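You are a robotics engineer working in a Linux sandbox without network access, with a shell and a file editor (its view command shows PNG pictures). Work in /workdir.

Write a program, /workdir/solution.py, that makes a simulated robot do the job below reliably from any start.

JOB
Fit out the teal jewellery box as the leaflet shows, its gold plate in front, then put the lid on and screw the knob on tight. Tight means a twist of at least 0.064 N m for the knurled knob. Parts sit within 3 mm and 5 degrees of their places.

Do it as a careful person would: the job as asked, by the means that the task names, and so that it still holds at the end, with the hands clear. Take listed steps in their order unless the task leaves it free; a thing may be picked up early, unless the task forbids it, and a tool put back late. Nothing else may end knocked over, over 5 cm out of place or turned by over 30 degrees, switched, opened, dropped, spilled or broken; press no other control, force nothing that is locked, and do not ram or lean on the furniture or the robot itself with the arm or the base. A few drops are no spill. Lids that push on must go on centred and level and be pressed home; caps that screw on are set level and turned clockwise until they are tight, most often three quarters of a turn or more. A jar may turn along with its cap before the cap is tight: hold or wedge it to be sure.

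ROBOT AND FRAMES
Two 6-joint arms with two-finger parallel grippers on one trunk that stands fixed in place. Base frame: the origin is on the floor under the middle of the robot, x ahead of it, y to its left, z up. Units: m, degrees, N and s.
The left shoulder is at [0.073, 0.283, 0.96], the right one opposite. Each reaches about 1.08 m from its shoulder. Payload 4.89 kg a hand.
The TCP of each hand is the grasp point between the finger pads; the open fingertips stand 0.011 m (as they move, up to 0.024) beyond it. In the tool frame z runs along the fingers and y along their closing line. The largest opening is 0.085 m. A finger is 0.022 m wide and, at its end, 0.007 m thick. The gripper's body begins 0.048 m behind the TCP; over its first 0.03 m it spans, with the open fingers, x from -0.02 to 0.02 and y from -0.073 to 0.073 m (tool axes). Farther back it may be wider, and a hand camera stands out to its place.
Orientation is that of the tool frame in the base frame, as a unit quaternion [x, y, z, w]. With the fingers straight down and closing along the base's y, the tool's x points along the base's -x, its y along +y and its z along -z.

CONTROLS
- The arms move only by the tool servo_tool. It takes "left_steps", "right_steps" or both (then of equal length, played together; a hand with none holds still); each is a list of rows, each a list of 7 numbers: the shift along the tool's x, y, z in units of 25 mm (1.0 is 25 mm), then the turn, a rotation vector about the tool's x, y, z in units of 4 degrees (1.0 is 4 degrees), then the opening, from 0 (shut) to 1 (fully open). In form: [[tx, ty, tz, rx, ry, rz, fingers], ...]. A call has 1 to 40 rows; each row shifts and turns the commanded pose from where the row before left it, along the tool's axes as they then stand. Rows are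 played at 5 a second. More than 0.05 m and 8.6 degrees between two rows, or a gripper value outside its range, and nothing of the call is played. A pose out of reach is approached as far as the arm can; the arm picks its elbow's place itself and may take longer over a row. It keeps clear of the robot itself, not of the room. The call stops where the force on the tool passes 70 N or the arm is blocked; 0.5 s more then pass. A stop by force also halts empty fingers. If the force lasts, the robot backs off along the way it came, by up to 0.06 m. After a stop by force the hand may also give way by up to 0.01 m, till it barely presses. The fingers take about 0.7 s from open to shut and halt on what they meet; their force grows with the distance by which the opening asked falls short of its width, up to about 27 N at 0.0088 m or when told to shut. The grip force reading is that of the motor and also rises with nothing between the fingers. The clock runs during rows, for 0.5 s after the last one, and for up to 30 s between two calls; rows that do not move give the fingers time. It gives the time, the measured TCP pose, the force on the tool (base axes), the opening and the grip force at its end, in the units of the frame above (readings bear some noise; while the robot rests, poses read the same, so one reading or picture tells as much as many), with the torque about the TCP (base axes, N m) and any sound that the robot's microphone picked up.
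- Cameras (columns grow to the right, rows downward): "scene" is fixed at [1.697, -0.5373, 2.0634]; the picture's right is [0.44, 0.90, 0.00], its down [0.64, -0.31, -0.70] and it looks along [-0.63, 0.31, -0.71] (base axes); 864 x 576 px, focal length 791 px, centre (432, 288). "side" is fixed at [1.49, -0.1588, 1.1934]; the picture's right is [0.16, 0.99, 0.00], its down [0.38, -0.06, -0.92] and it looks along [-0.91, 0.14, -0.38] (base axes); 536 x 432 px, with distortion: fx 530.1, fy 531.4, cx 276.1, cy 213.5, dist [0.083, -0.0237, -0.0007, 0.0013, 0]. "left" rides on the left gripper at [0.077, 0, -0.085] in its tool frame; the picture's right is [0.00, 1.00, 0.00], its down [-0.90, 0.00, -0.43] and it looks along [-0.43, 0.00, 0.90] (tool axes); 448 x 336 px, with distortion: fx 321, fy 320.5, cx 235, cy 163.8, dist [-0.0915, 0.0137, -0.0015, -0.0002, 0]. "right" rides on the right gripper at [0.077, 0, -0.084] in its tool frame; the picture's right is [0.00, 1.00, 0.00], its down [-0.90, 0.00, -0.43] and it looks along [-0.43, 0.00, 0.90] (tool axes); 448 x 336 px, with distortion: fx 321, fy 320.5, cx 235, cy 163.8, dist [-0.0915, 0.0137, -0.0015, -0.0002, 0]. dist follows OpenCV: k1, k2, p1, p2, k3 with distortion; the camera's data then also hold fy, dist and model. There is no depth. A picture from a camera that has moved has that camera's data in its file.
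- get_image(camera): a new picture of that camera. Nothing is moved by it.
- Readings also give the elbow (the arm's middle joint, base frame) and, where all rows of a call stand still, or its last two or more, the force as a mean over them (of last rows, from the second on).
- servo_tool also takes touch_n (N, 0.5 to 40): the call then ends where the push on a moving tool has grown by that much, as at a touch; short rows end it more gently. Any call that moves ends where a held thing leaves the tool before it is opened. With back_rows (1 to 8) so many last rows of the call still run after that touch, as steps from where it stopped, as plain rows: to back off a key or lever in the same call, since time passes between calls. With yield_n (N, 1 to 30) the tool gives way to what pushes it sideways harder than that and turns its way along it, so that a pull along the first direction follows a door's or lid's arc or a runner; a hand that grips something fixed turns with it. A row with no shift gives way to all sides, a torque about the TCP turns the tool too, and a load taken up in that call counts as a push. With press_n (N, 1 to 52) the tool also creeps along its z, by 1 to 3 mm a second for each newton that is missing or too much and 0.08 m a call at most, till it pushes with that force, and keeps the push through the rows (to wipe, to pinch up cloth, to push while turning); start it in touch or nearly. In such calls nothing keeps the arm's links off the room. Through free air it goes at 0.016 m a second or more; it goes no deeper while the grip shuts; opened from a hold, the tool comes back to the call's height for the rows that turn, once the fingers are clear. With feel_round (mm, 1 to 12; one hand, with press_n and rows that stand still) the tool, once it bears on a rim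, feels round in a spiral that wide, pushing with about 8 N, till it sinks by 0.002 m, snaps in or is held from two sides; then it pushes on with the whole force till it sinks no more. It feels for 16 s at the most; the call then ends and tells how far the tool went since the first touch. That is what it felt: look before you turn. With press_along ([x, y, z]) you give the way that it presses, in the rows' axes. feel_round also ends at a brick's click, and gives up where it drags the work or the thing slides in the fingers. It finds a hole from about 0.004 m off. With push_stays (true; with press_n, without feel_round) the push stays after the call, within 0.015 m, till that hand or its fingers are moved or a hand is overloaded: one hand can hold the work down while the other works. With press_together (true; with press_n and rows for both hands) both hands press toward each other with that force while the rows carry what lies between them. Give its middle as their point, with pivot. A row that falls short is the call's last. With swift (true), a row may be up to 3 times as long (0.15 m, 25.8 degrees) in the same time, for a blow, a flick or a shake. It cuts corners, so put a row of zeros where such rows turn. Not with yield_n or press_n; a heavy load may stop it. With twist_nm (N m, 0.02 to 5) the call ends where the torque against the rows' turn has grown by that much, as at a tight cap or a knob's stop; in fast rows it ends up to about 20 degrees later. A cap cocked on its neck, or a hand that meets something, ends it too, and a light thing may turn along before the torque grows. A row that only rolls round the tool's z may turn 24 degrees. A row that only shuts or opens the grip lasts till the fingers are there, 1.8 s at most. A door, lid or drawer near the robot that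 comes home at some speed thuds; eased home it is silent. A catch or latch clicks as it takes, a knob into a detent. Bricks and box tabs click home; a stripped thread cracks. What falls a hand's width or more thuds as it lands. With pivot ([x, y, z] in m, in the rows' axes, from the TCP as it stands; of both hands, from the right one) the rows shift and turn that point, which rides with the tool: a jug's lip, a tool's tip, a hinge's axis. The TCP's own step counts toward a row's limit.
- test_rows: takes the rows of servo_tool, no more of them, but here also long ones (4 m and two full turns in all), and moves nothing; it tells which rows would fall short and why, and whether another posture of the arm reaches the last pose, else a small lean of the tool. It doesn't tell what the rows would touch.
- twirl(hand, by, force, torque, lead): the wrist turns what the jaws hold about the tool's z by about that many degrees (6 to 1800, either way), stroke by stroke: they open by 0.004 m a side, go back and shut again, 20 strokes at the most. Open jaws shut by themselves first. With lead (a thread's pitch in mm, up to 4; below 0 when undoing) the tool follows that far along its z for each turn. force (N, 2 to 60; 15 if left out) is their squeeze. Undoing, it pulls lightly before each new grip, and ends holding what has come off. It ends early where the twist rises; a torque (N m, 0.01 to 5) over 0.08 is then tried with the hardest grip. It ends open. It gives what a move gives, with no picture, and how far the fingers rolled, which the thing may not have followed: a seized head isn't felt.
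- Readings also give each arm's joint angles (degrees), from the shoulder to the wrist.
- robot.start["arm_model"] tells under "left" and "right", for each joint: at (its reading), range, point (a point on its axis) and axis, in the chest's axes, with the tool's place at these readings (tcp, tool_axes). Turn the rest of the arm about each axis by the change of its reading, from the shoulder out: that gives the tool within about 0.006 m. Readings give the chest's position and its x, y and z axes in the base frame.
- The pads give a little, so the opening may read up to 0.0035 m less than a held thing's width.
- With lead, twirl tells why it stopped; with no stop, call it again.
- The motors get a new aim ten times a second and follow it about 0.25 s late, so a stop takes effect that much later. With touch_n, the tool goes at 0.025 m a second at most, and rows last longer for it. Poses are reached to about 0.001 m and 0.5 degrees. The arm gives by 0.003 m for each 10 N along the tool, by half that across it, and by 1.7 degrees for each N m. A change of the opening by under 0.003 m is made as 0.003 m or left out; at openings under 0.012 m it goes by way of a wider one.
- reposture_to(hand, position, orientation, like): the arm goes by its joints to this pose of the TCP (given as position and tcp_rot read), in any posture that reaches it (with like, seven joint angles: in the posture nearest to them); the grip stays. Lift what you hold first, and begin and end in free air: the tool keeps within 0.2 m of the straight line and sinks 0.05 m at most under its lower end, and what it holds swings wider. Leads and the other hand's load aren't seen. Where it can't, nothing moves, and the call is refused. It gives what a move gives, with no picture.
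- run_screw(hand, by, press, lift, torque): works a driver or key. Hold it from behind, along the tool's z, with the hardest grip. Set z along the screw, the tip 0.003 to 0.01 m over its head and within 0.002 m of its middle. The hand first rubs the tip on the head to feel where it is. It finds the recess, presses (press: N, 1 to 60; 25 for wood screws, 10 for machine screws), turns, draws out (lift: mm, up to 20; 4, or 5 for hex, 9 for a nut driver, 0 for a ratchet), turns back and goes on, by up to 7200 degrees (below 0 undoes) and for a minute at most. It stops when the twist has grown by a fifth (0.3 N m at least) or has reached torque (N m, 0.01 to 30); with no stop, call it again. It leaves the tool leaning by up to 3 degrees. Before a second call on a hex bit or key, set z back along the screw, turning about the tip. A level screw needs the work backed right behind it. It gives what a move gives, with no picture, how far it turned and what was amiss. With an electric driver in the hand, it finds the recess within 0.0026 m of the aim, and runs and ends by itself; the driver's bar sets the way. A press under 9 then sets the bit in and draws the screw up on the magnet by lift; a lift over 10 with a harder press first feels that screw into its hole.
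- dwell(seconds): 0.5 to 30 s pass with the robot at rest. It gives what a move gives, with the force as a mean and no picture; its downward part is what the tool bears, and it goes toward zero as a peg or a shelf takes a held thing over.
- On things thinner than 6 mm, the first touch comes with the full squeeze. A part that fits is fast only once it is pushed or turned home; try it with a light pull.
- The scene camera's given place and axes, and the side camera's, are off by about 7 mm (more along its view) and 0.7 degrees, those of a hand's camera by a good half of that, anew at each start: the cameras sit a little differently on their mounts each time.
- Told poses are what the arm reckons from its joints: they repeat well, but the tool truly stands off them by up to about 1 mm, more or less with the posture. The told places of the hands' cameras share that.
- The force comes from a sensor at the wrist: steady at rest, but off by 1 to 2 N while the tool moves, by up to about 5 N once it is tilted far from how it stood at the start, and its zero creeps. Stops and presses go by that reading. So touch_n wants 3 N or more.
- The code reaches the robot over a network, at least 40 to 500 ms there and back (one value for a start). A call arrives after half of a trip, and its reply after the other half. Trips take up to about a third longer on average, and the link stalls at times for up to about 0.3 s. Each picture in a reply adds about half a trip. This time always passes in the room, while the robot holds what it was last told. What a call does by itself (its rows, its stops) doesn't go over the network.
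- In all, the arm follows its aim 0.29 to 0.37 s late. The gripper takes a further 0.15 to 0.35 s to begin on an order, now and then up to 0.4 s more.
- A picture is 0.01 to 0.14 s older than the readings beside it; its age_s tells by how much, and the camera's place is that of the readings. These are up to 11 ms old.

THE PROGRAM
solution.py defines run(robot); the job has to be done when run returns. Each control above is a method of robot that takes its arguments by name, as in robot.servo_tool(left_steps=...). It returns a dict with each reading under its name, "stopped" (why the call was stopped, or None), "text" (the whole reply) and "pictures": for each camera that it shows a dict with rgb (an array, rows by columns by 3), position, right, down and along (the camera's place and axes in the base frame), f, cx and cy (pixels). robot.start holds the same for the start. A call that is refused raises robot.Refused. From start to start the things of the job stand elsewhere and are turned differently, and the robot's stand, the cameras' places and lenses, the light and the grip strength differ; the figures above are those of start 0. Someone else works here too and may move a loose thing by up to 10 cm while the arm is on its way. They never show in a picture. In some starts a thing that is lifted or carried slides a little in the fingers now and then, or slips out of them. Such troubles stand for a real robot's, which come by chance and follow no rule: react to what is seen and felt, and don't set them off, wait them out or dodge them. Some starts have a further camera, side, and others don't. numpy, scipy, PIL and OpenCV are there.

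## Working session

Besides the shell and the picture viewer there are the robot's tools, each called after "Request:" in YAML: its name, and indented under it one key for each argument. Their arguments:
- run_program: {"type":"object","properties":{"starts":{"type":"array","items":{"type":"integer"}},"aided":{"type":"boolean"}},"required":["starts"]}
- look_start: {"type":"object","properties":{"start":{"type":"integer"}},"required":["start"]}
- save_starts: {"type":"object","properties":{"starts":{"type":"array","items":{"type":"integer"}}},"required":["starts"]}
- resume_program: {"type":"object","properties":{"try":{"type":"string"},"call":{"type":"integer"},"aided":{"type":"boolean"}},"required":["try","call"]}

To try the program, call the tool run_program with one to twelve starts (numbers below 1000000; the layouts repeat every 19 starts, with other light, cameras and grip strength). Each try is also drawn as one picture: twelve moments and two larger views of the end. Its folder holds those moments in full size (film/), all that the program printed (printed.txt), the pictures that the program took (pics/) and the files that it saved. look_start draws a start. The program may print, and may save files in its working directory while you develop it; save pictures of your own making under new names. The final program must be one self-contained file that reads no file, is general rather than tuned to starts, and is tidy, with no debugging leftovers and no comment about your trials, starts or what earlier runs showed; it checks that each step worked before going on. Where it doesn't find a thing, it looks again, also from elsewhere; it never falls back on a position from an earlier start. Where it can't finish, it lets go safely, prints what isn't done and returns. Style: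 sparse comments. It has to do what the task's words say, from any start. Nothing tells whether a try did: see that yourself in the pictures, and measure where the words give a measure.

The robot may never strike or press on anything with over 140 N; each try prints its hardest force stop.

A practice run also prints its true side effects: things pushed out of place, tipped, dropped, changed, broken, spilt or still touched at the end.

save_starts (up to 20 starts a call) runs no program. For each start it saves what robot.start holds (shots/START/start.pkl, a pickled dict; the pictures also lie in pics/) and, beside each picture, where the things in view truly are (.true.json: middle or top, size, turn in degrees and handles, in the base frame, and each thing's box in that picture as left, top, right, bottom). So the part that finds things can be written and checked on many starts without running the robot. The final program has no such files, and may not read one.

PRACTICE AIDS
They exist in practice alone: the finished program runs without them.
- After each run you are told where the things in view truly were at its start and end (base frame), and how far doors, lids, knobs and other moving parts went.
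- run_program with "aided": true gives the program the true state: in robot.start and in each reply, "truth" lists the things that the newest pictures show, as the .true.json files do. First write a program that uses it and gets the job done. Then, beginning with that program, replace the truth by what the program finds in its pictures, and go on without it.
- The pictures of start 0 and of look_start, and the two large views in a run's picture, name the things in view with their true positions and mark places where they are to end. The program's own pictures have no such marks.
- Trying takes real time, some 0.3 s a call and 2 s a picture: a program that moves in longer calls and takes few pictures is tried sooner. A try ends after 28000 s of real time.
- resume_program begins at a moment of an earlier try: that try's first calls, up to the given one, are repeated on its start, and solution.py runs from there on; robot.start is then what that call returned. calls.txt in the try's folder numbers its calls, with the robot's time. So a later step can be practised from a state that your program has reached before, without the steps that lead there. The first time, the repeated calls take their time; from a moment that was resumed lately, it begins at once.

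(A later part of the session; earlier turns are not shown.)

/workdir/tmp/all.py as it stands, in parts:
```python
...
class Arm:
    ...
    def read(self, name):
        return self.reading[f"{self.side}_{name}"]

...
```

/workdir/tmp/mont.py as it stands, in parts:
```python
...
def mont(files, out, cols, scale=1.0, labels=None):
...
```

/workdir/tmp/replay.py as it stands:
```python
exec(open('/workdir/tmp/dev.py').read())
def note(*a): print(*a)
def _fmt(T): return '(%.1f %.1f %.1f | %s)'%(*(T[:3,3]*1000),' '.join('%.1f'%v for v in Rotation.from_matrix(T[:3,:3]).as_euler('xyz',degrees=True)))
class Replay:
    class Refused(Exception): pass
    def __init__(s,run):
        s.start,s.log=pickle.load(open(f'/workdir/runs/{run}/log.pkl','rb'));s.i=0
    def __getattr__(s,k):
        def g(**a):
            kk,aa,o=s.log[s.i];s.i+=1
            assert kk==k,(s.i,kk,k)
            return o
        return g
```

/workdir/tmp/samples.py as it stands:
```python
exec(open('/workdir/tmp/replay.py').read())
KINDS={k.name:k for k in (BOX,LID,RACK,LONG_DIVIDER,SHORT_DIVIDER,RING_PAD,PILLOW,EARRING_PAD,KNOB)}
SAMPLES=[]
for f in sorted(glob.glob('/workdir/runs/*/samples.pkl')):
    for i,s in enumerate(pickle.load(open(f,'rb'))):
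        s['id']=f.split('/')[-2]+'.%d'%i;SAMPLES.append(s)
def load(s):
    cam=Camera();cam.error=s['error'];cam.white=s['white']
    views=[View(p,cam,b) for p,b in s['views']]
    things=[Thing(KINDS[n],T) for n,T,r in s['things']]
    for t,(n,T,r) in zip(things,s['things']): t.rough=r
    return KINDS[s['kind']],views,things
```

View /workdir/tmp/a.png

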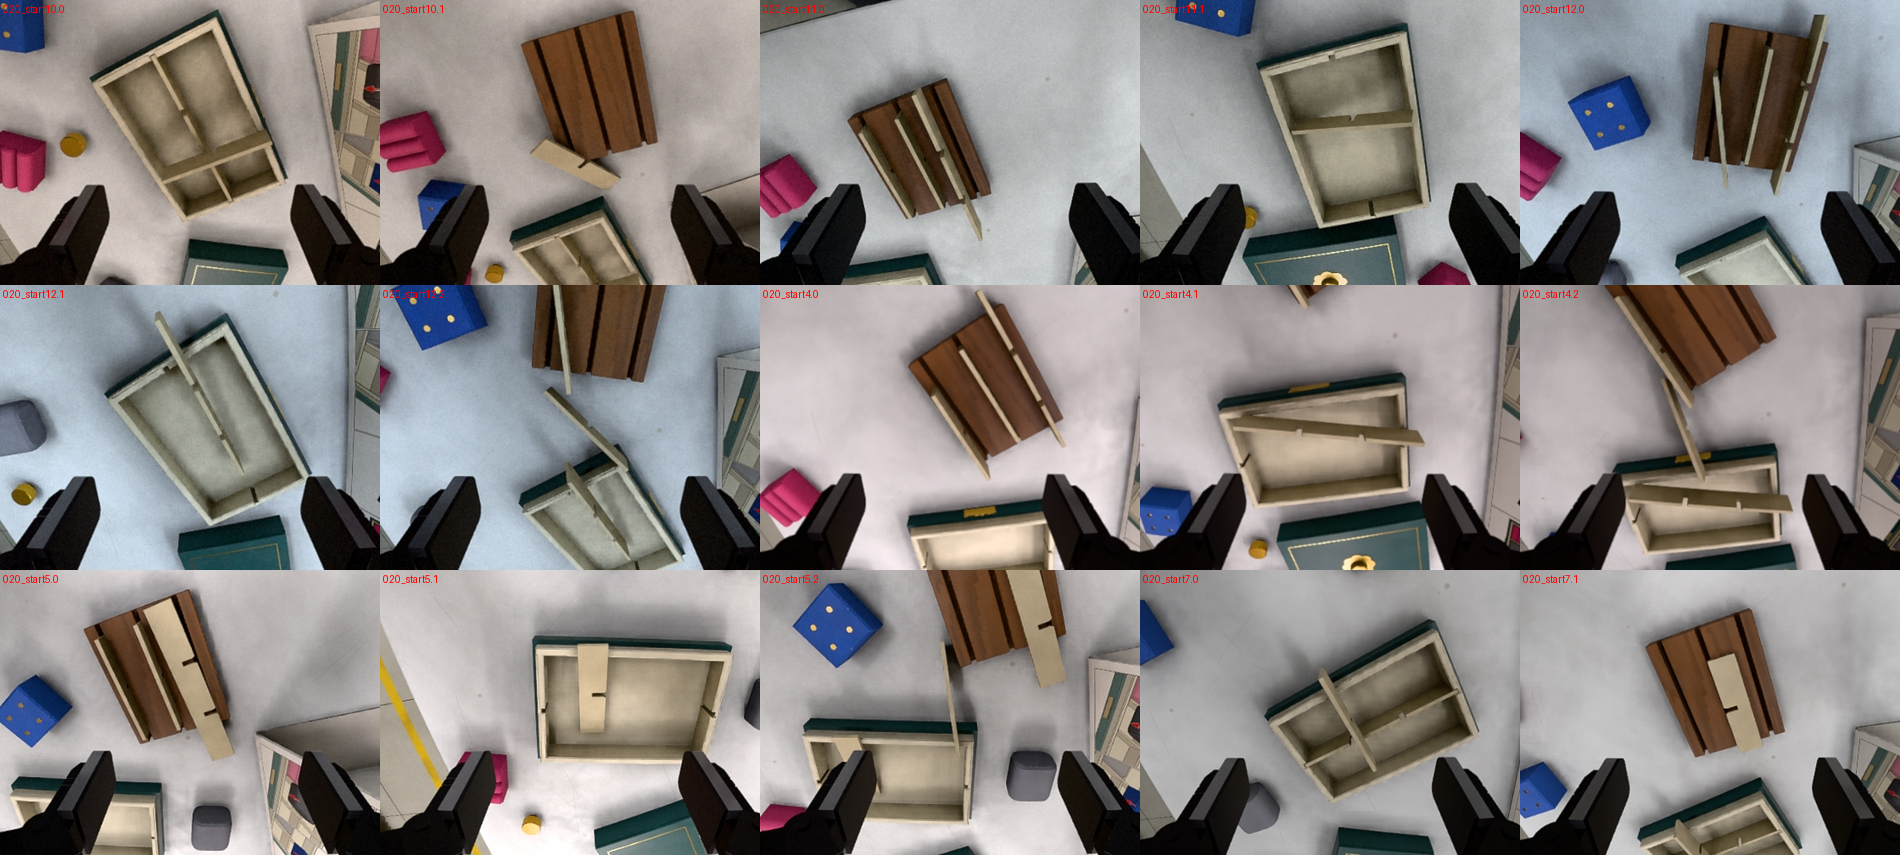

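View /workdir/tmp/b.png

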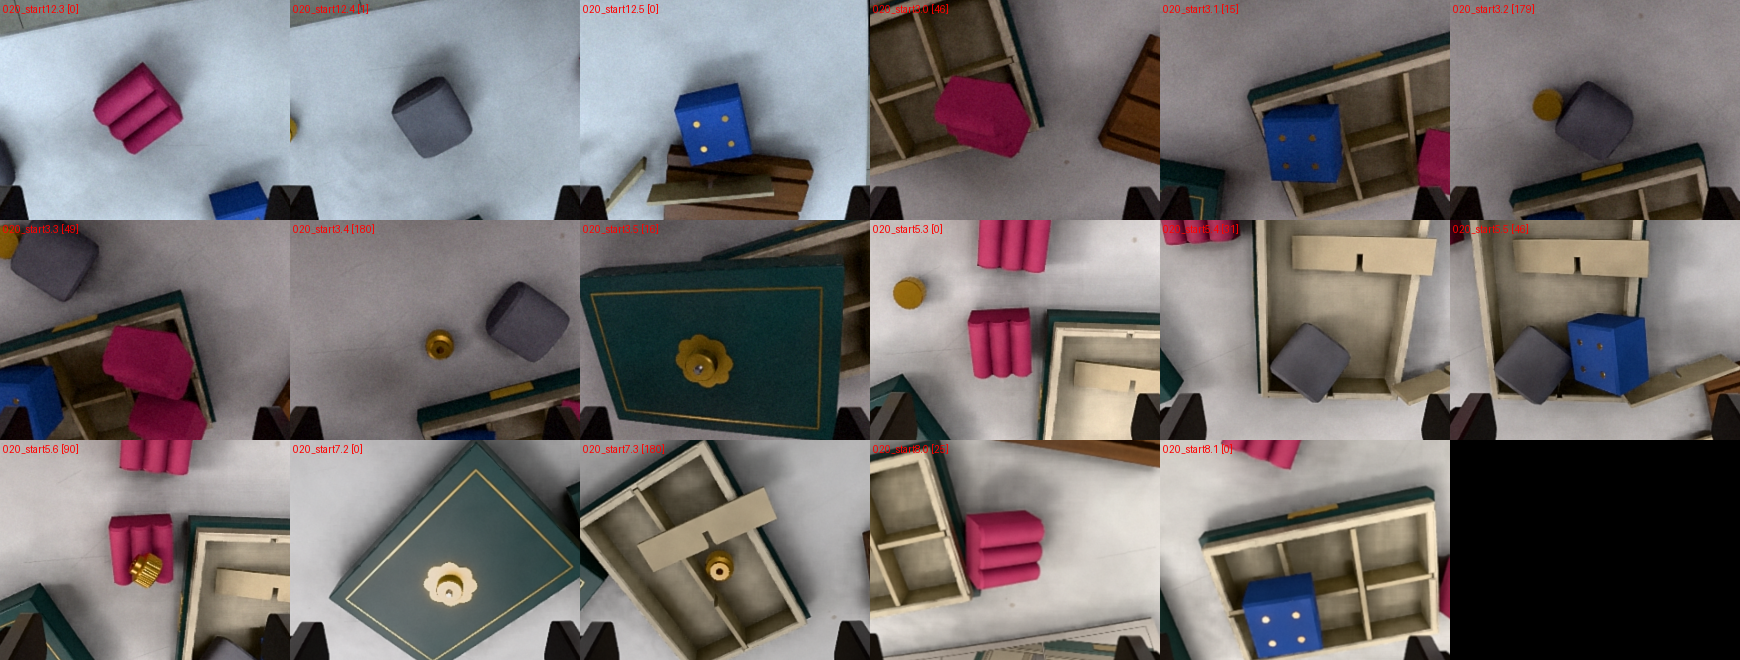

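```bash
cd /workdir && cp -r src src_v1 && python3 - <<'EOF'
exec(open('/workdir/tmp/samples.py').read())
S={s['id']:s for s in SAMPLES}
ims=[]
for i,k,box in (('020_start5.6',2,(100,190,200,300)),('020_start5.6',1,(100,190,170,270)),('020_start3.4',2,(110,200,190,290)),('020_start7.3',2,(115,205,180,280)),('020_start5.0',1,(110,200,185,285)),('020_start7.1',1,(120,210,200,300)),('020_start3.2',1,(110,200,180,280)),('020_start3.2',3,(110,200,180,280))):
    im=S[i]['views'][k][0]['rgb'][box[0]:box[1],box[2]:box[3]];ims.append(cv2.resize(im,None,fx=4,fy=4,interpolation=cv2.INTER_CUBIC))
mont(ims,'tmp/a.png',4)
print(cv2.__version__,hasattr(cv2,'createLineSegmentDetector'))
EOF
```

```text
4.12.0 True
```

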